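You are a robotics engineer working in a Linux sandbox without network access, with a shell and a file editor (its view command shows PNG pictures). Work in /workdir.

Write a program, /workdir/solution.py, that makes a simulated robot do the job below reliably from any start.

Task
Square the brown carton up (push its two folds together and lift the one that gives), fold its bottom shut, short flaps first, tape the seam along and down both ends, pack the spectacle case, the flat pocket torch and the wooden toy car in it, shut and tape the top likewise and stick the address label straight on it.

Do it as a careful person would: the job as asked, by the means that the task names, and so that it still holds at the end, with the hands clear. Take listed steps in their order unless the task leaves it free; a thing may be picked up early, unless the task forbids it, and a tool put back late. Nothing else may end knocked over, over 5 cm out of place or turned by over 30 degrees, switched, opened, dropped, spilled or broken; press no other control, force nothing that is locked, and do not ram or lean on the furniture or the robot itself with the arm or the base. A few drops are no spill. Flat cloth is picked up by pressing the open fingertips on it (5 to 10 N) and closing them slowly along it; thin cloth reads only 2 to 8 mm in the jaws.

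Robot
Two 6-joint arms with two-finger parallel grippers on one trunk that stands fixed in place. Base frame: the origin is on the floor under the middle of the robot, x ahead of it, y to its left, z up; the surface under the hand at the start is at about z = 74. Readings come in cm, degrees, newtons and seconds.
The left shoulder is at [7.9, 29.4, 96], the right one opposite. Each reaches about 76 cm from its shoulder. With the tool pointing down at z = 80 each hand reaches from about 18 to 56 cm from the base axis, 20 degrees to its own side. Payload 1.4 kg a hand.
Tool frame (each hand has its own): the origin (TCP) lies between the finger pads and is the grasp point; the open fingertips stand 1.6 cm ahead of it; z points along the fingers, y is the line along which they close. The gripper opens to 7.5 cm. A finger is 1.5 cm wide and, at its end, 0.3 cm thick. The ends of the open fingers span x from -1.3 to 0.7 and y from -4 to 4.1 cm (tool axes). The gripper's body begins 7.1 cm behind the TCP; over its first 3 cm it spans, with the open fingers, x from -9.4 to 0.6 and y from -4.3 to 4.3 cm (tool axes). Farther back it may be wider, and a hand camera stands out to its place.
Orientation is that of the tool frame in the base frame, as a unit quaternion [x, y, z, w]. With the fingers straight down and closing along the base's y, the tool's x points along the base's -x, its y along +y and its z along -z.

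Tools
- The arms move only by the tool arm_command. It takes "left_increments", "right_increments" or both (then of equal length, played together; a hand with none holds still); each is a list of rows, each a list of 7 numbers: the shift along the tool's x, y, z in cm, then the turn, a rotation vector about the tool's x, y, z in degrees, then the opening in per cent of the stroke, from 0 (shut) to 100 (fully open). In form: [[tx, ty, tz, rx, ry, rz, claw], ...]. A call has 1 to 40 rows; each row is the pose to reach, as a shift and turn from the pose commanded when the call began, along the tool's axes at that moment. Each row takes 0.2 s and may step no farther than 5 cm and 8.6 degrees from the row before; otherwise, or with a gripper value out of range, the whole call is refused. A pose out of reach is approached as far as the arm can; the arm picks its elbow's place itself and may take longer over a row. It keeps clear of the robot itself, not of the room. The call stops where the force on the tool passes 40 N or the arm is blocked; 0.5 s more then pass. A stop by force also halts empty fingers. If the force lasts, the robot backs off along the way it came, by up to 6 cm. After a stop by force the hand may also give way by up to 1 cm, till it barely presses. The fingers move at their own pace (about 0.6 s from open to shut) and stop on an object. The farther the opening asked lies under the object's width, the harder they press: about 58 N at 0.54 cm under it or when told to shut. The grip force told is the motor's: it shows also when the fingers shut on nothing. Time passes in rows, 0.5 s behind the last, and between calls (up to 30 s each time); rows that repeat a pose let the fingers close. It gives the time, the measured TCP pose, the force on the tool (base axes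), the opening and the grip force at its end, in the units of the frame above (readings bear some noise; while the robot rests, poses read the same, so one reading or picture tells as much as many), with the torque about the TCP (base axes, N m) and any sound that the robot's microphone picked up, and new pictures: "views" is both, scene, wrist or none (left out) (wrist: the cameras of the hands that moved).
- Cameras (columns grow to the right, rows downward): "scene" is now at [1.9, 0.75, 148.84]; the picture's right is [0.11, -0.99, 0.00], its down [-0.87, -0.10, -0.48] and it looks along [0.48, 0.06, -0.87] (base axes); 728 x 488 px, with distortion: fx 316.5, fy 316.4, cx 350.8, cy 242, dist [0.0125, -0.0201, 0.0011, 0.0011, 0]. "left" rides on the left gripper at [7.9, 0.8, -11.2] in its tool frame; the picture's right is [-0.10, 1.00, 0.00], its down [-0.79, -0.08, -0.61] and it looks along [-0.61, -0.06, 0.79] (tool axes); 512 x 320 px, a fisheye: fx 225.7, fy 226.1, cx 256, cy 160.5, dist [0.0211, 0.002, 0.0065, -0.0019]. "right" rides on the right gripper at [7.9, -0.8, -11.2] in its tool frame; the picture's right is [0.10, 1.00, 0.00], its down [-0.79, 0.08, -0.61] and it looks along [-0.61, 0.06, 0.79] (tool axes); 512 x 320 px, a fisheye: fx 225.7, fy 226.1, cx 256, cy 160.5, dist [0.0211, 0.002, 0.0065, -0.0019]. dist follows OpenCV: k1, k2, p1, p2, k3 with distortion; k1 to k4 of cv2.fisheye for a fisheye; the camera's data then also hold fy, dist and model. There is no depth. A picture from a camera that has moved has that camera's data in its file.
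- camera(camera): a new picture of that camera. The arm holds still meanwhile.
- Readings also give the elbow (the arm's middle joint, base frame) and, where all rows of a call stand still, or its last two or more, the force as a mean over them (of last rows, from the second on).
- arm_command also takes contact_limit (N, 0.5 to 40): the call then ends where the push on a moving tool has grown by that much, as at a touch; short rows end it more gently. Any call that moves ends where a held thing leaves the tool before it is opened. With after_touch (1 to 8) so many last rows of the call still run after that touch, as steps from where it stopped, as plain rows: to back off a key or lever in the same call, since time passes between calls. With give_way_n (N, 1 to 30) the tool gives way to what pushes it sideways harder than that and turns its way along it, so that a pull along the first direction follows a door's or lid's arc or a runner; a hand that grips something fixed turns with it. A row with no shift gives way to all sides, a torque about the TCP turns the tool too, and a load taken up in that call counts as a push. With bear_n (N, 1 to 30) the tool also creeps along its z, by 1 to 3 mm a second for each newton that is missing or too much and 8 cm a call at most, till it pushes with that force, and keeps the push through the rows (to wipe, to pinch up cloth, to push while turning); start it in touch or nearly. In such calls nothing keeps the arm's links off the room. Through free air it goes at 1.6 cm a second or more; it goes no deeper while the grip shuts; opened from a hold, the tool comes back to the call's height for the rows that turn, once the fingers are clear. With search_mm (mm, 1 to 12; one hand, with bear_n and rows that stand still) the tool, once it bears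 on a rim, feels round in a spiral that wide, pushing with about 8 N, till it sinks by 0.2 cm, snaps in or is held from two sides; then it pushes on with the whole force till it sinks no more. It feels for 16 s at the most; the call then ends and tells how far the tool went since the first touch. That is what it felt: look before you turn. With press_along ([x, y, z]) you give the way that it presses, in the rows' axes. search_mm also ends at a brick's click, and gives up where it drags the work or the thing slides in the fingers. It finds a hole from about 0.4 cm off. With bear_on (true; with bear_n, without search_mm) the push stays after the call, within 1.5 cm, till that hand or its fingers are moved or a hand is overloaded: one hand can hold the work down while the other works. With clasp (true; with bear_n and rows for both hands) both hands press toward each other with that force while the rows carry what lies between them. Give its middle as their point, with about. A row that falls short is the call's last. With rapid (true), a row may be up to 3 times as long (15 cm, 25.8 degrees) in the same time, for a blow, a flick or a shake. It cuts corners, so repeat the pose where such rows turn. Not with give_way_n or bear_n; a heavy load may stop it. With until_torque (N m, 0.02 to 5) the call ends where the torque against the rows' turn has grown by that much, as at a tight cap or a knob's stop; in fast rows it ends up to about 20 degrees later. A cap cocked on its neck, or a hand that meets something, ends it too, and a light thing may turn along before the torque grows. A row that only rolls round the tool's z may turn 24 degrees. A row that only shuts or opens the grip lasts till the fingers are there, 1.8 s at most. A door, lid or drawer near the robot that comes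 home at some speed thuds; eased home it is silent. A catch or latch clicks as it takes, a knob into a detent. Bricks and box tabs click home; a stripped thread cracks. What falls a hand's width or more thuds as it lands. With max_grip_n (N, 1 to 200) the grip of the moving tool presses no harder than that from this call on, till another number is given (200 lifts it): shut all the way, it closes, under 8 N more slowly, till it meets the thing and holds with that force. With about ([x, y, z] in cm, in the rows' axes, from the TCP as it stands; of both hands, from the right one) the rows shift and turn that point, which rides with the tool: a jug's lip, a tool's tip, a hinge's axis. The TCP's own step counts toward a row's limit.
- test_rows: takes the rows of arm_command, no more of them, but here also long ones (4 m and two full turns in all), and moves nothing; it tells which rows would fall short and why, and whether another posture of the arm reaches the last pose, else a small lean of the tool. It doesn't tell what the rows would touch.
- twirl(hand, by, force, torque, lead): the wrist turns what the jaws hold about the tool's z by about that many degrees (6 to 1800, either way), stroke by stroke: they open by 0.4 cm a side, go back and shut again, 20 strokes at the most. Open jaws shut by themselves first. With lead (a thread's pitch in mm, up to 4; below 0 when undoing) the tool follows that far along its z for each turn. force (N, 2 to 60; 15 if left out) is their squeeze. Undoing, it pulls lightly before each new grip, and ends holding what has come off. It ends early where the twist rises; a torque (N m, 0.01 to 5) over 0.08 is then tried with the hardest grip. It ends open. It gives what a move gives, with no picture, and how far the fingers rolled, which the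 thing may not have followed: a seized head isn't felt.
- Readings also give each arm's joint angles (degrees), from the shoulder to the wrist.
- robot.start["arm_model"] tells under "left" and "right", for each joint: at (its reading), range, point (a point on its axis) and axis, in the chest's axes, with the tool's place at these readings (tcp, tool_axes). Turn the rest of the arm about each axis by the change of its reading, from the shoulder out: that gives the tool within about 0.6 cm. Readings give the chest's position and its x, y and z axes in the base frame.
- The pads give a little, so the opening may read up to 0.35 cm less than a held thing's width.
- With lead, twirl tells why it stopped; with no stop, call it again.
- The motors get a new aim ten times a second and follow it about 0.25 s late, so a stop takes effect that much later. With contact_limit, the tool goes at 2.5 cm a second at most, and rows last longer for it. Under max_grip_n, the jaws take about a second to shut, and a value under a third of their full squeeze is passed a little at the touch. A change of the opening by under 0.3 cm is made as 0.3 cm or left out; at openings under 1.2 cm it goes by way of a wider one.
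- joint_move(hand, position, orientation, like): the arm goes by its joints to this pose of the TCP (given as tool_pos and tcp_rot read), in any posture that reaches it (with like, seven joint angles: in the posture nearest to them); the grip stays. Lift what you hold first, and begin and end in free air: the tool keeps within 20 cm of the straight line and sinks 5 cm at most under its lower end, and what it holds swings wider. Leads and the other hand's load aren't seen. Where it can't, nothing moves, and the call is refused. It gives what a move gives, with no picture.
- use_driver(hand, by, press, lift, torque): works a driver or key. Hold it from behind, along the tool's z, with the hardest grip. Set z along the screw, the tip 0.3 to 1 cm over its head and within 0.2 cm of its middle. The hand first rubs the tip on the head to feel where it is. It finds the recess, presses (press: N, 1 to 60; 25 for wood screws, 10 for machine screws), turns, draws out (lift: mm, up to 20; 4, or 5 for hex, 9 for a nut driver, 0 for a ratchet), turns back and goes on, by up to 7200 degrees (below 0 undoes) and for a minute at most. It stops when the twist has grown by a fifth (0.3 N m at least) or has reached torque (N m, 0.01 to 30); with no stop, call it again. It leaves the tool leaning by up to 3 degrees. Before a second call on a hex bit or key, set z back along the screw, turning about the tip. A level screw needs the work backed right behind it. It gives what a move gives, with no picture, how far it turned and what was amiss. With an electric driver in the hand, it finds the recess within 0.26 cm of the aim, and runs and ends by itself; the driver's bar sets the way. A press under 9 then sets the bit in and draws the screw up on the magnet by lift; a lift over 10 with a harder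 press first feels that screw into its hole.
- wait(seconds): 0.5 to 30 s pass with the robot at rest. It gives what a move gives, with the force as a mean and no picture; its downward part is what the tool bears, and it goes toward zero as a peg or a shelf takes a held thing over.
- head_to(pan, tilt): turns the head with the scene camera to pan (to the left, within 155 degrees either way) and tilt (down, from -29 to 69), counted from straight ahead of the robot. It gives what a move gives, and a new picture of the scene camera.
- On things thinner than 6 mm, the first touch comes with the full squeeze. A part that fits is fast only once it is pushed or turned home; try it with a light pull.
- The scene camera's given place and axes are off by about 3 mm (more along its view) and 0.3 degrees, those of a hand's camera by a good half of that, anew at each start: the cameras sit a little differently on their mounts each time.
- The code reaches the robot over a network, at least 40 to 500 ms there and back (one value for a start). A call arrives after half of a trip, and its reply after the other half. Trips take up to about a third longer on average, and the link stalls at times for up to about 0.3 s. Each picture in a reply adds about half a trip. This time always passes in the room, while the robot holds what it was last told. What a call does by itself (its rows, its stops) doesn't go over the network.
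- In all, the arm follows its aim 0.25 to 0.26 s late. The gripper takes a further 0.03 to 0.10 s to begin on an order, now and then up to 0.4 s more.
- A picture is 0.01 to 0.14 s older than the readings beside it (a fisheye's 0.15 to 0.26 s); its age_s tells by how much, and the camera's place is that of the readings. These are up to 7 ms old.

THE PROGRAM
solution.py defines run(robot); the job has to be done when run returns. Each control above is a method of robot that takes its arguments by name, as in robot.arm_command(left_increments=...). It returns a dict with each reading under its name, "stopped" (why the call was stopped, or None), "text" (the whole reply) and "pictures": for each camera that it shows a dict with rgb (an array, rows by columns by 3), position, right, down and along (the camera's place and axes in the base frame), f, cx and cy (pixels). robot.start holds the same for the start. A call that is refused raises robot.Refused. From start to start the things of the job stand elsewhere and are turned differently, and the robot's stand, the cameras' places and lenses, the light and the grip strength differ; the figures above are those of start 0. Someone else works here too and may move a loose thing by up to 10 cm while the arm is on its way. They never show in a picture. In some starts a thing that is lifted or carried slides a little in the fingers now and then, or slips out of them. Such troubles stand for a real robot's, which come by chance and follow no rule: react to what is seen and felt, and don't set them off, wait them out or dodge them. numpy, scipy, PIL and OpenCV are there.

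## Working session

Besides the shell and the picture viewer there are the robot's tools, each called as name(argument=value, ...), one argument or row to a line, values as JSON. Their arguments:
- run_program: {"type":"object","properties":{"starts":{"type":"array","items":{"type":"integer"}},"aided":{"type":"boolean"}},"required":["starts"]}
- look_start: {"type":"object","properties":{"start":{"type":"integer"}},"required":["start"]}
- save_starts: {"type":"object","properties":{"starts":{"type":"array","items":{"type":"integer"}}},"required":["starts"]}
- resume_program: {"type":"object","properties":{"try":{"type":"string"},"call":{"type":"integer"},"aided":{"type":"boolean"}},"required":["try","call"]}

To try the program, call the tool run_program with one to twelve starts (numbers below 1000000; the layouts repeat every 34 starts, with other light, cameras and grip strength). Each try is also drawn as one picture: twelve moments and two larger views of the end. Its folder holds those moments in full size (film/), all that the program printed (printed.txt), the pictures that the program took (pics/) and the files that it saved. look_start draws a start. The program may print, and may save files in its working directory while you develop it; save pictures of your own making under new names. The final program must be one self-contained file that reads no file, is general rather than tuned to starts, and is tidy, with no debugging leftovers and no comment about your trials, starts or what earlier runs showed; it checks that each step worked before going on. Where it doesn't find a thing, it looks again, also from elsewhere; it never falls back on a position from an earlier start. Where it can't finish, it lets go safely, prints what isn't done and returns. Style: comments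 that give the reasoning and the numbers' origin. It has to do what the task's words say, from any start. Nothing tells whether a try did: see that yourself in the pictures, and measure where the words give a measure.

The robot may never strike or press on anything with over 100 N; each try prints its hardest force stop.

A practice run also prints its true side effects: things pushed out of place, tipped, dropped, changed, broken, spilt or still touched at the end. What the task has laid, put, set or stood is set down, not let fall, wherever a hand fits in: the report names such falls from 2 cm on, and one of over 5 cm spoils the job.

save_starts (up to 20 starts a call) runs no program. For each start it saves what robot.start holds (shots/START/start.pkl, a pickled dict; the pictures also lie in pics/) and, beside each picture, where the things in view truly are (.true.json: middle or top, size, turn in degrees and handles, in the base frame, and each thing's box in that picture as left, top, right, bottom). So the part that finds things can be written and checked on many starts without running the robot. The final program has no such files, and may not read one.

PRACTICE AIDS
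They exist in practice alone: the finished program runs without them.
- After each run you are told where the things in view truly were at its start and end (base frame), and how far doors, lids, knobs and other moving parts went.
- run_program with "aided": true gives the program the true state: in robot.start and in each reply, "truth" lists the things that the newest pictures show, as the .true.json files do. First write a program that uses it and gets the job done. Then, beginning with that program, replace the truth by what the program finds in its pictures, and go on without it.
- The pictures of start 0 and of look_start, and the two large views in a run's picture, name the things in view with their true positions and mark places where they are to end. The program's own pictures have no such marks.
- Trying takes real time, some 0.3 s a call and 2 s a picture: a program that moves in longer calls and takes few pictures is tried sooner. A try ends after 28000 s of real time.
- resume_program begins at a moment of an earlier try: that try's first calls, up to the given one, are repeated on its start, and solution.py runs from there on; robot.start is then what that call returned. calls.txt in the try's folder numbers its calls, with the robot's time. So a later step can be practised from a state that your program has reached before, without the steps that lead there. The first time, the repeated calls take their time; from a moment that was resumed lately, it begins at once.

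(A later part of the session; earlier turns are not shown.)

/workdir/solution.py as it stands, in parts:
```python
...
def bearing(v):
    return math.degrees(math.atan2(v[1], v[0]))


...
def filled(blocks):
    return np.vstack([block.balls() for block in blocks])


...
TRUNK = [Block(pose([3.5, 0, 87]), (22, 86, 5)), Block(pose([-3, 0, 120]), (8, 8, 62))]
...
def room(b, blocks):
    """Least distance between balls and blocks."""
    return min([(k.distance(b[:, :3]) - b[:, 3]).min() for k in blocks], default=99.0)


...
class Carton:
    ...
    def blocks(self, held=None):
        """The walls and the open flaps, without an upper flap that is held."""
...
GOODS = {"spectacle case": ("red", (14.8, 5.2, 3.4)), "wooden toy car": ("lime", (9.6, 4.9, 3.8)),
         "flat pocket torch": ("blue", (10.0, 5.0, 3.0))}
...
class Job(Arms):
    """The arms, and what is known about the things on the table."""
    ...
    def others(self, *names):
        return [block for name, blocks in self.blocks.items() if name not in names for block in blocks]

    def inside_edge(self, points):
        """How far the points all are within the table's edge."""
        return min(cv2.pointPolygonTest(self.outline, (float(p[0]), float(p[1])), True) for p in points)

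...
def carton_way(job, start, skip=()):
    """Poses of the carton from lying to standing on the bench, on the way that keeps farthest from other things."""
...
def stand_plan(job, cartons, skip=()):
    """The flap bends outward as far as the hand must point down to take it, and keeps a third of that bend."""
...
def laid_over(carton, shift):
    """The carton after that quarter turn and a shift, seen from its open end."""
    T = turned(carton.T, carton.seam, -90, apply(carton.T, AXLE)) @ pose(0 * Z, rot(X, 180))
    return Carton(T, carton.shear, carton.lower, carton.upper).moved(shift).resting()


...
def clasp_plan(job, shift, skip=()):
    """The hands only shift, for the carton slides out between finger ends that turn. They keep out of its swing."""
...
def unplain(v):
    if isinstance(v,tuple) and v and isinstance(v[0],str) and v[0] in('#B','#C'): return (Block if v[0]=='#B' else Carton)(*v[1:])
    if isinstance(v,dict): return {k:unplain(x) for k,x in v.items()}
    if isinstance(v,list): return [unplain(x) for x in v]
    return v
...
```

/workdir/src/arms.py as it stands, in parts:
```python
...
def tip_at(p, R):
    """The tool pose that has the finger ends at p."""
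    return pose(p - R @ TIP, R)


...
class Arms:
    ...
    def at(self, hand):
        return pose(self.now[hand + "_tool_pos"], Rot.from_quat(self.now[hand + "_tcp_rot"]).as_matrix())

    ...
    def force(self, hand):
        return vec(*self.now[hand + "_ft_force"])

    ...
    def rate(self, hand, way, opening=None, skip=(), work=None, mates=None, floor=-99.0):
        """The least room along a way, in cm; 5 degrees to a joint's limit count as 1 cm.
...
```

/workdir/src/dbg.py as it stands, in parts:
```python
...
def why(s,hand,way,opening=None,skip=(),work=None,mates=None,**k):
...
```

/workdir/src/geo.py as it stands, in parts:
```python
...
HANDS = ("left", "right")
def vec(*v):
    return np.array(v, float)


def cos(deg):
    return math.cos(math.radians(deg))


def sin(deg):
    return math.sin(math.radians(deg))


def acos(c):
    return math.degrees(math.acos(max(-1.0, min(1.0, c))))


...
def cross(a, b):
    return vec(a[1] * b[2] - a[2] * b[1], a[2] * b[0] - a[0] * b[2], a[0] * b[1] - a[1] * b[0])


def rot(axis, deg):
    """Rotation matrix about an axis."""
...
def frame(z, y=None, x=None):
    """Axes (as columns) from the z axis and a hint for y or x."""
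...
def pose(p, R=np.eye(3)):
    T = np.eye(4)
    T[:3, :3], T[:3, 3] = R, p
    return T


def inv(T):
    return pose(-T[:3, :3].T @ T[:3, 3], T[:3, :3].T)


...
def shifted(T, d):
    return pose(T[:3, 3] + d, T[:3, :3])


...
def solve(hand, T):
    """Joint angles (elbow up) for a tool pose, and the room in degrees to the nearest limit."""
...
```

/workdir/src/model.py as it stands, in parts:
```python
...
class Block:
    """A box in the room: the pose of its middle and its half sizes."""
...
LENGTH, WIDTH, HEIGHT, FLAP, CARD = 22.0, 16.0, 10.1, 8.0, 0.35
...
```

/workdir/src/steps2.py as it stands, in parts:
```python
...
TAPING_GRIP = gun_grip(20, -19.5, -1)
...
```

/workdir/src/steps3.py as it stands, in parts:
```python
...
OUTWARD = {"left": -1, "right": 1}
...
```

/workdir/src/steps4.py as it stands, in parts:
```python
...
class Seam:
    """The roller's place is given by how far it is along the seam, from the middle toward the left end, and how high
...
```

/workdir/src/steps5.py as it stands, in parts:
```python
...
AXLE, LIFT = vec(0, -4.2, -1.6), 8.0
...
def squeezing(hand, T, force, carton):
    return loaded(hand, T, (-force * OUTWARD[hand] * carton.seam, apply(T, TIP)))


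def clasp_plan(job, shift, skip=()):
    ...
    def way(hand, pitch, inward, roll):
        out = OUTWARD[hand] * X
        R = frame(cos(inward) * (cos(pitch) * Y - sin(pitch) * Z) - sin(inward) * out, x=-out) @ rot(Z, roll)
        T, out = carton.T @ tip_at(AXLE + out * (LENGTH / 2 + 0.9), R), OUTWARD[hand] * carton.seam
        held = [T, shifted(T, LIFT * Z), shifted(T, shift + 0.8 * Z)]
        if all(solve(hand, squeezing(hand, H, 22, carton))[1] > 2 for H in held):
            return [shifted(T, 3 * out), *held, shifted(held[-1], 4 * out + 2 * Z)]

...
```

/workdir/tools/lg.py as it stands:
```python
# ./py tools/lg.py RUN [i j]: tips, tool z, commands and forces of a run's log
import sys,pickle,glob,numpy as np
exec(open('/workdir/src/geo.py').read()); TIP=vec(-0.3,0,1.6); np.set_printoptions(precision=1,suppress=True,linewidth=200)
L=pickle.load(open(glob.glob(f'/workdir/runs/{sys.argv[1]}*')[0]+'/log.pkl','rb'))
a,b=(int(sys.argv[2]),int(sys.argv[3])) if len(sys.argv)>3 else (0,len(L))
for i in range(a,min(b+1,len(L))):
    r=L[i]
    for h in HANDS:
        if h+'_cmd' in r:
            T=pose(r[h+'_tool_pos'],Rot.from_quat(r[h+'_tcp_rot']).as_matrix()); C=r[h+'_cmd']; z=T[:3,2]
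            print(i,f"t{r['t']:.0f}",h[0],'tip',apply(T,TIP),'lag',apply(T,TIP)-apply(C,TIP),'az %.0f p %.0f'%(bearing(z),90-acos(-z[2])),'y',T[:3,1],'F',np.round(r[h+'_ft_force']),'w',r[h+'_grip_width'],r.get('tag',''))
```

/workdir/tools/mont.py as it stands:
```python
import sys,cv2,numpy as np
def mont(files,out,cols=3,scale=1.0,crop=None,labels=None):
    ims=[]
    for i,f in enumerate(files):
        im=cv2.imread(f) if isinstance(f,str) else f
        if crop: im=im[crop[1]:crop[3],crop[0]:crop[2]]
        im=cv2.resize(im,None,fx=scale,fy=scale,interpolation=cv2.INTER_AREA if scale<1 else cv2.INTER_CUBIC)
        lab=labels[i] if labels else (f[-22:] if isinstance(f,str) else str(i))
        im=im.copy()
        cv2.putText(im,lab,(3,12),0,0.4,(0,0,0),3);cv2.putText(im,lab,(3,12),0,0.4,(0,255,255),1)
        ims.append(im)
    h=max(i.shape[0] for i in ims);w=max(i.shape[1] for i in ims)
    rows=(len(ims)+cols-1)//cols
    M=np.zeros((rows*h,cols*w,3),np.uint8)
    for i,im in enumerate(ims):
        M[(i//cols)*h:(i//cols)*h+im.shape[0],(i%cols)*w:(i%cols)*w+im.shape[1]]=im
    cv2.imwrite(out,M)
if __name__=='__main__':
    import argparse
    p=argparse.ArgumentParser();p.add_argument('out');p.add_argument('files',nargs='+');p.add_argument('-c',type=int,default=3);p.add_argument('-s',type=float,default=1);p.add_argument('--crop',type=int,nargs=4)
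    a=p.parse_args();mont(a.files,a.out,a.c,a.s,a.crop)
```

View /workdir/runs/063_start3/film.png

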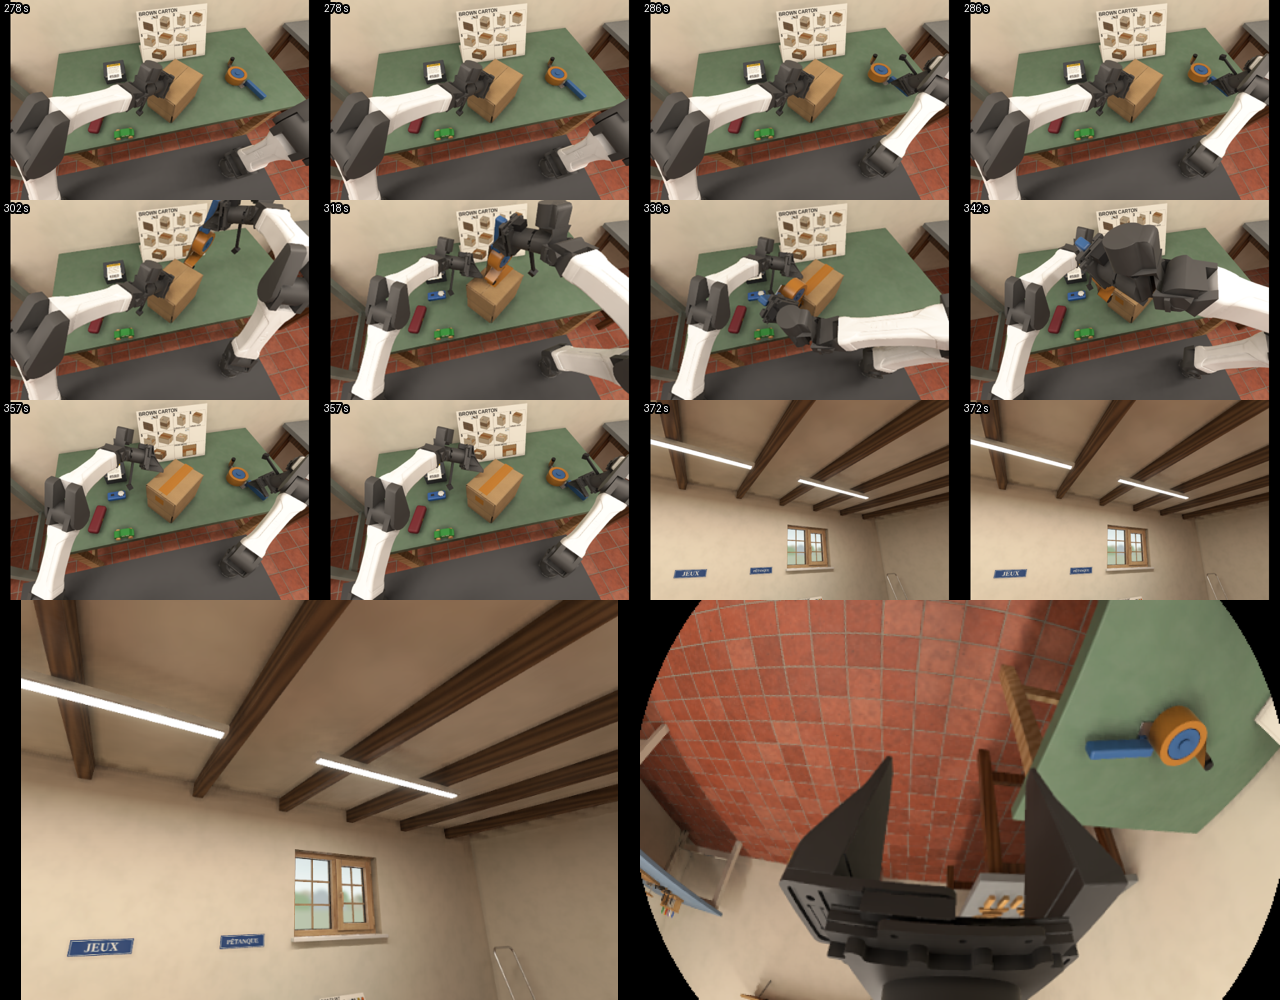

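```bash
cd /workdir && cat > tools/st.py <<'EOF'
# exec(open('tools/st.py').read()); job=load('063','lay_gun_down')
import pickle,glob
exec(open('/workdir/solution.py').read().split("RESUME='")[0].split("RESUME=b")[0])
def load(run,tag=None):
    d=glob.glob(f'/workdir/runs/{run}*')[0]; L=pickle.load(open(d+'/log.pkl','rb'))
    if tag is None: i=len(L)-1
    elif isinstance(tag,int): i=tag
    else: i=[j for j,l in enumerate(L) if l.get('tag')==tag][-1]
    snap=[l['job'] for l in L[:i+1] if 'job' in l][-1]
    class R: start=[l for l in L[:i+1] if 'left_tool_pos' in l][-1]
    job=Job(R); j,k=pickle.loads(snap); vars(job).update(unplain(j)); return job
EOF
cat > /tmp/a.py <<'EOF'
exec(open('/workdir/tools/st.py').read())
job=load('063'); loose=["tape gun",*GOODS]
print(job.carton.middle,bearing(job.carton.seam),job.carton.upper,job.carton.lower,job.carton.axis,job.bench)
for along,across in itertools.product((0,-4,4,8),(0,4,8,12)):
    shift=along*job.carton.seam+across*job.carton.across
    cartons=carton_way(job,laid_over(job.carton,shift),loose)
    spheres=np.vstack([filled(c.blocks()) for c in cartons[:-1]])
    a=stand_plan(job,cartons,loose); b=clasp_plan(job,shift,loose)
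    print(along,across,cartons[0].middle,round(room(spheres,job.others('carton',*loose)+TRUNK),1),round(job.inside_edge([cartons[0].middle])),round(a.score,1),a.choice,round(b.score,1),b.choice)
EOF
./py /tmp/a.py
```

```text
[ 45.1 -20.   87. ] -52.92788674449481 None (0, 0, 0, 0) [0. 0. 1.] [[  0.6   0.8   0.   46. ]
 [ -0.8   0.6   0.  -20. ]
 [  0.    0.    1.   74. ]
 [  0.    0.    0.    1. ]]
0 0 [ 43.  -21.6  82.3] 11.0 16 1.2 (35, 3, -60, -1) -99.0 None
0 4 [ 46.2 -19.2  82.3] 12.8 19 1.4 (25, 3, -60, -1) -99.0 None
0 8 [ 49.4 -16.8  82.3] 14.2 22 1.4 (25, 3, -60, -1) -99.0 None
0 12 [ 52.6 -14.4  82.3] 11.9 25 1.6 (15, 3, -60, -1) -99.0 None
-4 0 [ 40.6 -18.4  82.3] 9.2 13 0.9 (25, 0, -60, -1) -99.0 None
-4 4 [ 43.8 -16.   82.3] 11.5 17 1.3 (25, 3, -60, -1) -99.0 None
-4 8 [ 47.  -13.6  82.3] 13.1 20 1.4 (25, 3, -60, -1) -99.0 None
-4 12 [ 50.2 -11.2  82.3] 13.5 23 1.5 (15, 3, -45, -1) -99.0 None
4 0 [ 45.4 -24.8  82.3] 12.4 18 0.4 (25, 6, -60, -1) -99.0 None
4 4 [ 48.6 -22.4  82.3] 13.9 22 1.4 (25, 3, -60, -1) -99.0 None
4 8 [ 51.8 -20.   82.3] 12.7 25 1.6 (15, 3, -60, -1) -99.0 None
4 12 [ 55.  -17.6  82.3] 9.5 28 1.8 (5, 3, -60, -1) -99.0 None
8 0 [ 47.8 -28.   82.3] 13.5 21 -1.2 (15, 6, -60, -1) -99.0 None
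8 4 [ 51.  -25.6  82.3] 13.5 24 0.5 (15, 6, -60, -1) -99.0 None
8 8 [ 54.2 -23.2  82.3] 10.3 27 0.5 (15, 6, -60, -1) -99.0 None
8 12 [ 57.4 -20.8  82.3] 7.1 30 1.1 (5, 3, -60, -1) -99.0 None
```

```bash
cd /workdir && ./show 062 200 30; cat > /tmp/a.py <<'EOF'
exec(open('/workdir/tools/st.py').read())
job=load('063'); carton=job.carton
for hand in HANDS:
  for shift in (0*Z,4*carton.across,-4*carton.seam+4*carton.across):
    res=[]
    for pitch,inward,roll in itertools.product(range(0, 91, 15), (35, 45, 60, 75), (0, 90, -90, 180)):
        out = OUTWARD[hand] * X
        R = frame(cos(inward) * (cos(pitch) * Y - sin(pitch) * Z) - sin(inward) * out, x=-out) @ rot(Z, roll)
        T = carton.T @ tip_at(AXLE + out * (LENGTH / 2 + 0.9), R)
        held = [T, shifted(T, LIFT * Z), shifted(T, shift + 0.8 * Z)]
        m=[solve(hand, squeezing(hand, H, 22, carton)) for H in held]
        w=min(m,key=lambda e:e[1])
        res.append((round(w[1],1),round(min(solve(hand,H)[1] for H in held),1),pitch,inward,roll,w[0].round()))
    res.sort(key=lambda e:-e[0]); print(hand,shift); [print('  ',r) for r in res[:4]]
EOF
./py /tmp/a.py
```

```text
## 062_start3
   seen [ 44.6 -19.5  87. ] -53 90 moved [-0.5  0.8] err [-0.   0.2 -0. ] 1 true shear [] tilt 90
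  plan 0.1 clasp ((60, 60, 180), (30, 35, 90)) l work0/ball3@1=3.5 r work0/ball31@3=1.2
clasp [37.9, -25.3, 87.8] tilt 0 yaw -50.0 l [-11.   -3.1  -1.5] F[-11.  14.   1.] r [10.9 -3.8 -3.4] F[ 12. -13.  -1.]
z 3 [38.3, -25.4, 91.2] tilt 11 yaw -50.0 l [-11.2  -3.1  -0.8] F[-11.  13.  -1.] r [10.7 -3.3 -3.6] F[ 11. -13.  -3.]
z 6 [39.7, -24.5, 95.6] tilt 37 yaw -50.0 l [-11.4  -3.8  -0.4] F[-10.  13.  -0.] r [10.5 -2.6 -3.3] F[ 10. -11.  -4.]
z 8 [44.6, -20.0, 95.1] tilt 46 yaw -50.0 l [-11.1 -10.4  -2.7] F[-8. 11.  0.] r [10.8 -8.6 -5.5] F[ 9. -9. -4.]
z 10 [44.6, -20.0, 97.1] tilt 46 yaw -51.0 l [-11.  -10.5  -2.9] F[-10.  11.   1.] r [10.8 -8.5 -5.3] F[ 12. -12.  -4.]
z 7 [44.5, -20.2, 96.1] tilt 71 yaw -51.0 l [-11.3  -6.9  -2.8] F[-8. 10.  3.] r [10.6 -4.3 -4.6] F[ 8. -9. -2.]
z 5 [45.2, -20.1, 94.2] tilt 76 yaw -52.0 l [-11.5  -6.5  -2.4] F[-9. 12.  2.] r [10.3 -3.1 -3.9] F[ 10. -14.  -0.]
z 3 [46.1, -19.4, 92.5] tilt 77 yaw -52.0 l [-11.4  -6.2  -2.4] F[-9. 10.  2.] r [10.4 -3.1 -3.9] F[  7. -10.   1.]
z 1 [45.6, -19.8, 91.7] tilt 83 yaw -52.0 l [-11.5  -4.9  -1.7] F[-10.  12.   3.] r [10.4 -2.2 -2.6] F[  8. -11.  -1.]
free [45.8, -18.9, 90.5] tilt 90 yaw -55.0 l [-15.   -3.7  -2.7] F[ 1. -2. -1.] r [14.7 -4.  -1.6] F[-3.  3.  1.]
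left [0. 0. 0.]
   (np.float64(58.5), np.float64(61.0), 90, 45, 180, array([-57.,  22.,   4.,   0.,   4.,  -3.]))
   (np.float64(57.2), np.float64(59.6), 75, 45, 180, array([-63.,  24.,   3.,   1.,  17.,   4.]))
   (np.float64(56.9), np.float64(56.4), 60, 45, 180, array([-68.,  26.,   2.,   0.,  29.,  11.]))
   (np.float64(49.3), np.float64(47.2), 45, 45, 90, array([-66.,  30.,  23., -27.,  38., -69.]))
left [3.2 2.4 0. ]
   (np.float64(58.5), np.float64(61.0), 90, 45, 180, array([-57.,  22.,   4.,   0.,   4.,  -3.]))
   (np.float64(57.2), np.float64(59.6), 75, 45, 180, array([-63.,  24.,   3.,   1.,  17.,   4.]))
   (np.float64(56.9), np.float64(56.4), 60, 45, 180, array([-68.,  26.,   2.,   0.,  29.,  11.]))
   (np.float64(49.3), np.float64(47.2), 45, 45, 90, array([-66.,  30.,  23., -27.,  38., -69.]))
left [0.8 5.6 0. ]
   (np.float64(58.5), np.float64(58.9), 90, 45, 180, array([-57.,  22.,   4.,   0.,   4.,  -3.]))
   (np.float64(57.2), np.float64(58.7), 75, 45, 180, array([-63.,  24.,   3.,   1.,  17.,   4.]))
   (np.float64(56.9), np.float64(56.4), 60, 45, 180, array([-68.,  26.,   2.,   0.,  29.,  11.]))
   (np.float64(49.3), np.float64(47.2), 45, 45, 90, array([-66.,  30.,  23., -27.,  38., -69.]))
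right [0. 0. 0.]
   (np.float64(-2.2), np.float64(5.8), 30, 35, 90, array([-26.,  49., -13.,  90.,  58.,  74.]))
   (np.float64(-7.4), np.float64(-3.3), 15, 35, 90, array([-27.,  57., -16.,  95.,  64.,  52.]))
   (np.float64(-7.6), np.float64(3.2), 45, 35, 90, array([-24.,  47., -17.,  96.,  49.,  87.]))
   (np.float64(-13.9), np.float64(-4.2), 30, 35, 0, array([-23.,  59., -38., 102.,  62.,  -7.]))
right [3.2 2.4 0. ]
   (np.float64(-2.2), np.float64(5.8), 30, 35, 90, array([-26.,  49., -13.,  90.,  58.,  74.]))
   (np.float64(-7.4), np.float64(-3.3), 15, 35, 90, array([-27.,  57., -16.,  95.,  64.,  52.]))
   (np.float64(-7.6), np.float64(3.2), 45, 35, 90, array([-24.,  47., -17.,  96.,  49.,  87.]))
   (np.float64(-13.9), np.float64(-4.2), 30, 35, 0, array([-23.,  59., -38., 102.,  62.,  -7.]))
right [0.8 5.6 0. ]
   (np.float64(-2.2), np.float64(5.8), 30, 35, 90, array([-26.,  49., -13.,  90.,  58.,  74.]))
   (np.float64(-7.4), np.float64(-3.3), 15, 35, 90, array([-27.,  57., -16.,  95.,  64.,  52.]))
   (np.float64(-7.6), np.float64(3.2), 45, 35, 90, array([-24.,  47., -17.,  96.,  49.,  87.]))
   (np.float64(-13.9), np.float64(-4.2), 30, 35, 0, array([-23.,  59., -38., 102.,  62.,  -7.]))
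```

```bash
cd /workdir && cat > /tmp/a.py <<'EOF'
exec(open('/workdir/tools/st.py').read())
job=load('063'); carton=job.carton
swing = Block(carton.T @ pose(AXLE + 4 * Z), (LENGTH + 2 * CARD, 28, 36))
for hand in HANDS[1:]:
  for shift in (4*carton.across,):
    res=[]
    for pitch,inward,roll in itertools.product(range(-15, 91, 15), (15,20,25,30,35, 45), range(-180,180,15)):
        out = OUTWARD[hand] * X
        R = frame(cos(inward) * (cos(pitch) * Y - sin(pitch) * Z) - sin(inward) * out, x=-out) @ rot(Z, roll)
        T = carton.T @ tip_at(AXLE + out * (LENGTH / 2 + 0.9), R)
        held = [T, shifted(T, LIFT * Z), shifted(T, shift + 0.8 * Z)]
        m=[solve(hand, squeezing(hand, H, 18, carton)) for H in held]
        w=min(m,key=lambda e:e[1])
        if w[1]<-2: continue
        r=job.rate(hand,held,0,['carton'],[[swing]]*2+[laid_over(carton,shift).blocks()])
        res.append((round(float(min(w[1]/5,r)),1),round(float(w[1]),1),round(float(r),1),pitch,inward,roll,w[0].round(),why(job,hand,held,0,['carton'],[[swing]]*2+[laid_over(carton,shift).blocks()])))
    res.sort(key=lambda e:-e[0]); print(hand,shift); [print('  ',*r) for r in res[:14]]
EOF
./py /tmp/a.py
```

```text
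right [3.2 2.4 0. ]
   2.5 12.6 2.9 30 30 90 [-27.  42.  -3.  75.  61.  84.] r work1/ball10@2=2.9
   2.3 11.4 3.0 30 30 75 [-26.  45.  -6.  77.  61.  69.] r work0/ball31@0=3.0
   2.0 9.9 2.9 30 30 60 [-26.  47. -10.  78.  61.  55.] r work0/ball26@0=2.9
   1.7 8.8 1.7 15 25 75 [-22.  52.  11.  18.  79.  93.] r work1/ball14@2=1.7
   1.7 22.5 1.7 30 25 75 [-21.  48.   5.  42.  65.  89.] r work0/ball14@1=1.7
   1.5 12.3 1.5 15 30 90 [-22.  57.   0.  45.  76.  88.] r tape gun@0=1.5
   1.3 13.5 1.3 30 25 90 [-21.  46.   9.  40.  66. 104.] r work0/ball17@0=1.3
   1.3 10.3 1.3 45 25 90 [-19.  44.   2.  56.  53. 108.] r work0/ball17@1=1.3
   1.2 8.7 1.2 15 25 90 [-22.  50.  15.  16.  79. 108.] r q5=112@2=1.2
   1.1 5.7 1.6 15 25 -75 [-20.  41.  10.  25.  82. -41.] r work0/ball32@0=1.6
   1.0 11.6 1.0 15 30 75 [-27.  51.  -7.  76.  71.  53.] r tape gun@0=1.0
   0.8 6.0 0.8 15 25 -60 [-20.  44.   7.  26.  82. -27.] r work0/ball26@1=0.8
   0.7 10.0 0.7 15 30 60 [-27.  53. -11.  78.  71.  39.] r tape gun@0=0.7
   0.6 13.1 0.6 45 25 75 [-24.  37.  -4.  75.  51.  85.] r work0/ball31@0=0.6
```

```bash
cd /workdir && python3 - <<'EOF'
import re
s=open('src/steps5.py').read()
s=s.replace("squeezing(hand, H, 22, carton))[1] > 2","squeezing(hand, H, 18, carton))[1] > 2").replace("(35, 45, 60, 75), (0, 90, -90, 180)","(25, 30, 35, 45, 60, 75), (0, 90, -90, 180)")
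open('src/steps5.py','w').write(s)
EOF
./build e34 063 lay_gun_down; ./py tools/lg.py 063 8 30 | cut -c1-150; python3 - <<'EOF'
import pickle
L=pickle.load(open('/workdir/runs/063_start3/log.pkl','rb'))
for i,l in enumerate(L):
    if 'heard:' in l.get('text',''): print(i,round(l['t']),l['text'].split('heard:')[1].split('\n')[0],end=' | ')
EOF
```

```text
9 t298 r tip [ 60.7 -37.7 106.1] lag [-0.3 -0.3 -1.3] az 39 p 20 y [-0.6  0.8  0.1] F [ 1. -1. -4.] w 2.18 
10 t300 r tip [ 58.  -34.  106.2] lag [ 1.2 -1.9 -0.7] az 39 p 19 y [-0.6  0.8  0.1] F [ 4. -5. -3.] w 2.18 
11 t302 r tip [ 57.9 -33.8 109.5] lag [ 1.1 -1.7 -0.8] az 39 p 19 y [-0.6  0.8  0.1] F [ 1. -2. -6.] w 2.18 
12 t302 r tip [ 57.9 -33.9 110.1] lag [ 1.1 -1.8 -0.7] az 39 p 19 y [-0.6  0.8  0.1] F [-1. -1. -6.] w 2.18 
13 t303 r tip [ 57.9 -33.7 110.8] lag [ 1.1 -1.6 -0.4] az 39 p 19 y [-0.6  0.8  0.1] F [ 1. -2. -0.] w 2.18 
14 t304 r tip [ 56.9 -32.8 110.8] lag [ 0.1 -0.7 -0.8] az 42 p 19 y [-0.6  0.8  0.2] F [-1.  1. -4.] w 2.18 
15 t308 r tip [ 50.8 -24.2 112.1] lag [ 0.3 -0.2  0.7] az 35 p 18 y [-0.6  0.8 -0.1] F [ 1. -1.  4.] w 2.18 
16 t312 r tip [ 46.2 -18.  112.2] lag [ 0.2 -0.   0.1] az 33 p 19 y [-0.6  0.8 -0.2] F [ 2. -0.  1.] w 2.18 
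17 t313 l tip [38.4 -9.7 96.9] lag [ 0.2 -0.1 -0.1] az -53 p 34 y [ 0.8  0.6 -0. ] F [ 2. -1.  0.] w 2.94 
18 t315 l tip [ 48.6 -15.   96.5] lag [ 0.1 -0.   0. ] az -94 p 20 y [ 0.7  0.2 -0.7] F [-1.  0.  0.] w 0.0 
19 t318 l tip [ 47.9 -14.7  92.3] lag [-0.2 -1.4  5.2] az -97 p 19 y [ 0.7  0.2 -0.7] F [-2.  6. 21.] w 0.0 
20 t323 r tip [ 38.2  -8.9 110.2] lag [-0.7 -0.2 -1.6] az 31 p 23 y [-0.6  0.8 -0.3] F [-0. -2. -4.] w 2.18 
21 t324 r tip [ 36.9  -7.2 110.1] lag [-0.7 -0.3 -1.9] az 31 p 23 y [-0.6  0.7 -0.3] F [-0. -2. -5.] w 2.18 
22 t330 r tip [ 30.8   2.1 104.8] lag [-0.3  0.3 -0.9] az 21 p 12 y [-0.4  0.5 -0.8] F [ 0.  0. -3.] w 2.18 
23 t332 r tip [ 32.1  -0.  104.7] lag [-0.2  0.5 -0.8] az 19 p 12 y [-0.3  0.5 -0.8] F [-1.  2. -4.] w 2.18 
24 t334 r tip [ 32.7  -0.4 101. ] lag [-0.5  1.5 -0.7] az 21 p 12 y [-0.4  0.5 -0.8] F [-3.  4. -2.] w 2.18 
25 t336 r tip [ 34.   -2.1 102.6] lag [-0.6  1.3 -1. ] az 23 p 14 y [-0.4  0.6 -0.7] F [-3.  2. -6.] w 2.18 
26 t340 r tip [ 34.4  -2.8 117.9] lag [-0.4 -0.2 -1.4] az 29 p 18 y [-0.6  0.7 -0.4] F [-0. -1. -7.] w 2.18 
27 t342 l tip [ 48.  -14.7  97.1] lag [ 0.2  0.1 -0.3] az -97 p 19 y [ 0.7  0.2 -0.7] F [-4.  2. -0.] w 0.0 
30 t352 r tip [ 43.1 -66.2  78.7] lag [-1.1 -0.3 -0.8] az 19 p 73 y [ 0.3 -0.9  0. ] F [ 0.  0. -3.] w 2.18 
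10 300  rip | 13 303  rip | 15 308  rip, rip, rip | 16 312  rip, rip | 20 323  rip, rip | 24 334  snap, rip | 25 336  snap | resume try 063_start3 call 145 (logidx 35)
```

```bash
cd /workdir && ls runs/063_start3/pics | grep png; ./py tools/mont.py view/a.png runs/063_start3/pics/*scene.png -c 2 -s 3 --crop 310 120 510 320
```

```text
144_scene.png
146_right.png
151_scene.png
175_scene.png
182_scene.png
185_scene.png
```

View /workdir/view/a.png

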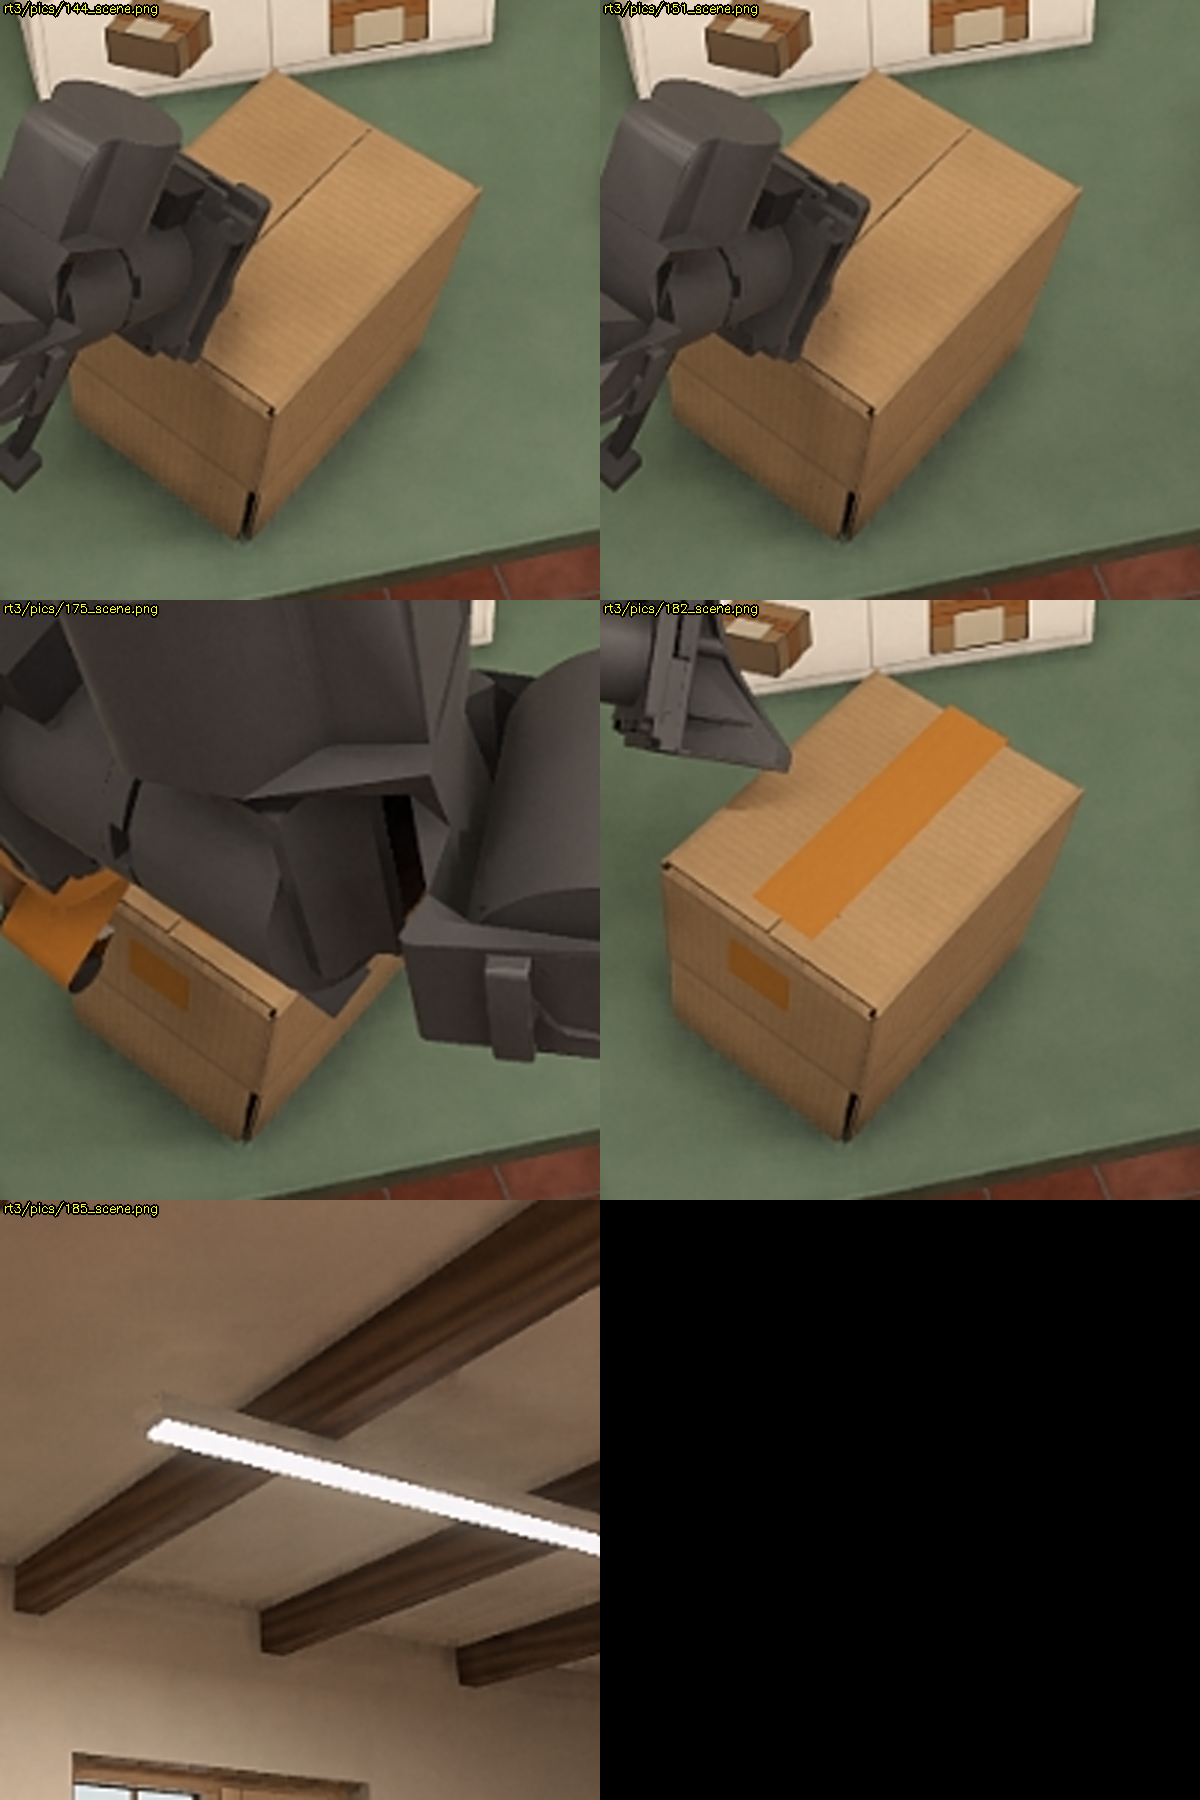

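```bash
cd /workdir && python3 - <<'EOF'
import pickle
for r in ('056','057','059'):
  L=pickle.load(open(f'/workdir/runs/{r}_start3/log.pkl','rb')); print(r)
  for i,l in enumerate(L):
    if 'heard:' in l.get('text',''): print(i,round(l['t']),l['text'].split('heard:')[1].split('\n')[0],end=' | ')
  print()
EOF
grep '   go' runs/057_start3/printed.txt; ls runs/059_start3/pics | grep scene.png | tr '\n' ' ';  ls runs/057_start3/pics | grep scene.png | tr '\n' ' '
```

```text
056
66 299  rip | 70 302  rip | 72 303  rip | 76 309  rip, rip, rip | 78 312  rip, rip | 83 324  rip, rip | 99 341  snap | 
057
10 300  rip | 11 302  rip | 13 304  rip | 15 308  rip, rip, rip | 16 312  rip, rip | 20 323  rip, rip | 24 334  rip | 25 336  snap | 
059
11 301  rip | 14 304  rip | 16 309  rip, rip, rip | 17 312  rip, rip | 21 324  rip, rip | 25 335  rip, rip | 26 337  snap | 
   go [-12.5  -5.    8.    3. ] [-13.7  -4.9]   rip
   go [-12.5  -1.6   8.    3. ] [-13.6  -1.6]   rip
   go [-12.5  -1.2   8.    3. ] [-13.5  -1.1]  
   go [-12.5  -0.8   8.    3. ] [-12.9  -0.3]   rip
   go [-12.5  -0.4   8.    3. ] [-10.5   0.2]  
   go [-4.  -0.4 -3.   0.   5. ] [-5.   0.2]   rip, rip, rip
   go [  1.    0.2 -10.    0.    4.5] [0.6 0.3]   rip, rip
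   go [  9.9   0.2 -18.    0.    4.5] [10.6 -1.3]   rip, rip
   go [ 11.4   0.2 -20.    0.    4. ] [11.9 -1.2]  
   go [ 12.9  -2.2 -52. ] [13.2 -2.2]  
   go [ 11.4  -2.2 -52.   -3. ] [10.  -1.4]  
   go [ 10.  -6. -52.  -4.] [ 9.9 -5.6]   rip
   go [ 10.   -6.  -44.   -3.5] [ 9.8 -5.7]   snap
   go [ 16.   6. -22.] [15.9  6.4]  
144_scene.png 152_scene.png 176_scene.png 183_scene.png 189_scene.png 191_scene.png 193_scene.png 195_scene.png 197_scene.png 199_scene.png 201_scene.png 203_scene.png 205_scene.png 207_scene.png 210_scene.png 211_scene.png 214_scene.png 216_scene.png 222_scene.png 224_scene.png 229_scene.png 143_scene.png 150_scene.png 174_scene.png 181_scene.png 184_scene.png 187_scene.png 189_scene.png 191_scene.png 194_scene.png 195_scene.png 198_scene.png 204_scene.png 206_scene.png 212_scene.png 213_scene.png 
```

```bash
cd /workdir && ./py tools/mont.py view/a.png runs/057_start3/pics/181_scene.png runs/059_start3/pics/183_scene.png -c 2 -s 3 --crop 310 120 510 320
```

```text
(no output)
```

View /workdir/view/a.png

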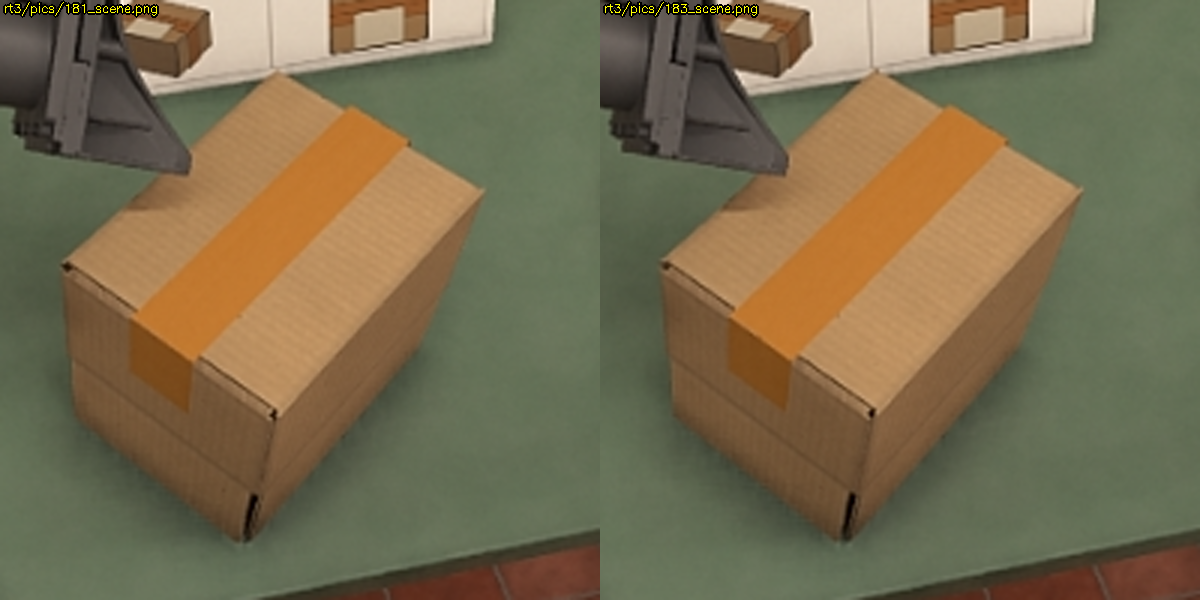

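```bash
cd /workdir && cat > /tmp/a.py <<'EOF'
exec(open('/workdir/tools/st.py').read())
for run in ('057','059','063'):
    L=pickle.load(open(glob.glob(f'/workdir/runs/{run}*')[0]+'/log.pkl','rb')); print(run)
    job=load(run,20); seam=Seam(job.carton); print(job.carton.middle,bearing(job.carton.seam))
    for i,l in enumerate(L[:28]):
        if 'right_cmd' in l and i>9:
            job.now=l; G=job.at('right')@inv(TAPING_GRIP); C=l['right_cmd']@inv(TAPING_GRIP); d=G[:3,3]-seam.top; c=C[:3,3]-seam.top
            print('  ',i,'read',vec(d@seam.way,d@cross(seam.way,Z),d[2]),'cmd',vec(c@seam.way,c@cross(seam.way,Z),c[2]),'lean',round(bearing((-G[2,0],G[:3,0]@seam.way))),'roll tilt',round(90-acos(G[2,2])),'F',vec(job.force('right')@seam.way,job.force('right')[2]).round(),l['text'].partition('heard:')[2].split('\n')[0])
EOF
./py /tmp/a.py
```

```text
057
   heard 0 rip, rip
[ 45.1 -20.   87. ] -52.93415092732803
   10 read [-13.7   0.2  -4.9] cmd [-9.3  0.4 -3.6] lean 6 roll tilt 0 F [-7. -4.]  rip
   11 read [-13.6   0.2  -1.6] cmd [-9.3  0.4 -0.2] lean 6 roll tilt 0 F [-2. -6.]  rip
   12 read [-13.5   0.1  -1.1] cmd [-9.3  0.4  0.2] lean 6 roll tilt 0 F [ 1. -7.] 
   13 read [-12.9   0.4  -0.3] cmd [-9.3  0.4  0.6] lean 7 roll tilt -1 F [-3. -1.]  rip
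   14 read [-10.5  -0.1   0.2] cmd [-9.3  0.4  1. ] lean 11 roll tilt 0 F [ 3. -6.] 
   15 read [-5.   0.7  0.2] cmd [-4.5 -0.  -0.4] lean -4 roll tilt -1 F [-2.  4.]  rip, rip, rip
   16 read [0.6 0.3 0.3] cmd [0.7 0.1 0.3] lean -11 roll tilt 0 F [-1.  2.]  rip, rip
   20 read [10.6 -1.9 -1.3] cmd [ 9.9 -0.   0.2] lean -17 roll tilt 4 F [-1. -3.]  rip, rip
   21 read [11.9 -1.9 -1.2] cmd [11.4  0.2  0.4] lean -19 roll tilt 4 F [-1. -6.] 
   22 read [13.2  0.1 -2.2] cmd [12.4  0.3 -0.9] lean -51 roll tilt 0 F [-0. -3.] 
   23 read [10.  -0.8 -1.4] cmd [ 9.  -1.   0.1] lean -55 roll tilt 1 F [ 2. -4.] 
   24 read [ 9.9  0.  -5.6] cmd [ 7.  -1.4 -3.4] lean -52 roll tilt 0 F [ 5. -3.]  rip
   25 read [ 9.8  0.1 -5.7] cmd [ 7.1 -0.8 -3.6] lean -44 roll tilt 0 F [ 3. -6.]  snap
   26 read [15.9  0.3  6.4] cmd [15.8  1.6  7.7] lean -22 roll tilt -1 F [-1. -6.] 
059
[ 45. -20.  87.] -52.90547587471713
   10 read [-17.6  -0.1  -4.9] cmd [-18.3   1.   -3.9] lean 8 roll tilt 0 F [ 1. -5.] 
   11 read [-13.7   0.3  -5. ] cmd [-9.3  0.4 -3.6] lean 6 roll tilt -1 F [-4. -6.]  rip
   12 read [-13.6   0.2  -1.5] cmd [-9.3  0.4 -0.2] lean 6 roll tilt -1 F [-2. -6.] 
   13 read [-13.5   0.2  -1.1] cmd [-9.3  0.4  0.2] lean 6 roll tilt -1 F [-1. -6.] 
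   14 read [-12.8   0.5  -0.2] cmd [-9.3  0.4  0.6] lean 7 roll tilt -1 F [-0. -2.]  rip
   15 read [-10.7   0.    0.3] cmd [-9.3  0.4  1. ] lean 11 roll tilt 0 F [ 3. -6.] 
   16 read [-4.9  0.8  0.2] cmd [-4.5 -0.  -0.4] lean -4 roll tilt -1 F [-3.  5.]  rip, rip, rip
   17 read [0.6 0.2 0.3] cmd [0.7 0.1 0.3] lean -10 roll tilt 0 F [-2.  1.]  rip, rip
   21 read [10.5 -1.6 -1.3] cmd [ 9.8 -0.   0.2] lean -17 roll tilt 3 F [-1. -4.]  rip, rip
   22 read [11.8 -1.8 -1.2] cmd [11.3  0.2  0.4] lean -19 roll tilt 3 F [ 0. -3.] 
   23 read [13.1  0.  -2.2] cmd [12.4  0.3 -0.9] lean -51 roll tilt 0 F [-2. -5.] 
   24 read [10.  -0.8 -1.3] cmd [ 8.9 -1.   0.1] lean -55 roll tilt 1 F [ 2. -4.] 
   25 read [ 9.8  0.1 -5.4] cmd [ 7.  -1.4 -3.5] lean -52 roll tilt 0 F [ 4. -3.]  rip, rip
   26 read [ 9.7  0.1 -5.6] cmd [ 7.  -0.8 -3.6] lean -45 roll tilt 0 F [ 4. -6.]  snap
   27 read [15.9  0.2  6.4] cmd [15.8  1.6  7.7] lean -22 roll tilt -1 F [ 0. -5.] 
063
   heard 2 rip, rip
[ 45.1 -20.   87. ] -52.92788674449481
   10 read [-13.7   0.2  -5. ] cmd [-9.3  0.4 -3.6] lean 6 roll tilt -1 F [-7. -3.]  rip
   11 read [-13.6   0.2  -1.7] cmd [-9.3  0.4 -0.2] lean 6 roll tilt -1 F [-2. -6.] 
   12 read [-13.6   0.2  -1.2] cmd [-9.3  0.4  0.2] lean 6 roll tilt -1 F [-0. -6.] 
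   13 read [-13.    0.4  -0.4] cmd [-9.3  0.4  0.6] lean 7 roll tilt -1 F [-3. -0.]  rip
   14 read [-10.2  -0.1   0.2] cmd [-9.3  0.4  1. ] lean 12 roll tilt 0 F [ 1. -4.] 
   15 read [-5.1  0.7  0.2] cmd [-4.5 -0.  -0.4] lean -5 roll tilt -1 F [-2.  4.]  rip, rip, rip
   16 read [0.5 0.4 0.3] cmd [0.7 0.1 0.2] lean -11 roll tilt -1 F [-1.  1.]  rip, rip
   20 read [10.6 -1.8 -1.4] cmd [ 9.9 -0.   0.2] lean -17 roll tilt 3 F [-1. -4.]  rip, rip
   21 read [11.9 -1.9 -1.4] cmd [11.4  0.2  0.4] lean -19 roll tilt 4 F [-2. -5.] 
   22 read [13.3  0.1 -2.2] cmd [12.4  0.3 -1. ] lean -51 roll tilt 0 F [-0. -3.] 
   23 read [10.  -0.7 -1.4] cmd [ 9. -1. -0.] lean -55 roll tilt 1 F [ 2. -4.] 
   24 read [ 9.9  0.  -5.7] cmd [ 7.  -1.4 -3.5] lean -52 roll tilt 0 F [ 4. -2.]  snap, rip
   25 read [ 9.8  0.1 -5.8] cmd [ 7.1 -0.8 -3.7] lean -45 roll tilt 0 F [ 4. -6.]  snap
   26 read [16.   0.2  6.4] cmd [15.8  1.6  7.7] lean -22 roll tilt -1 F [-0. -7.] 
```

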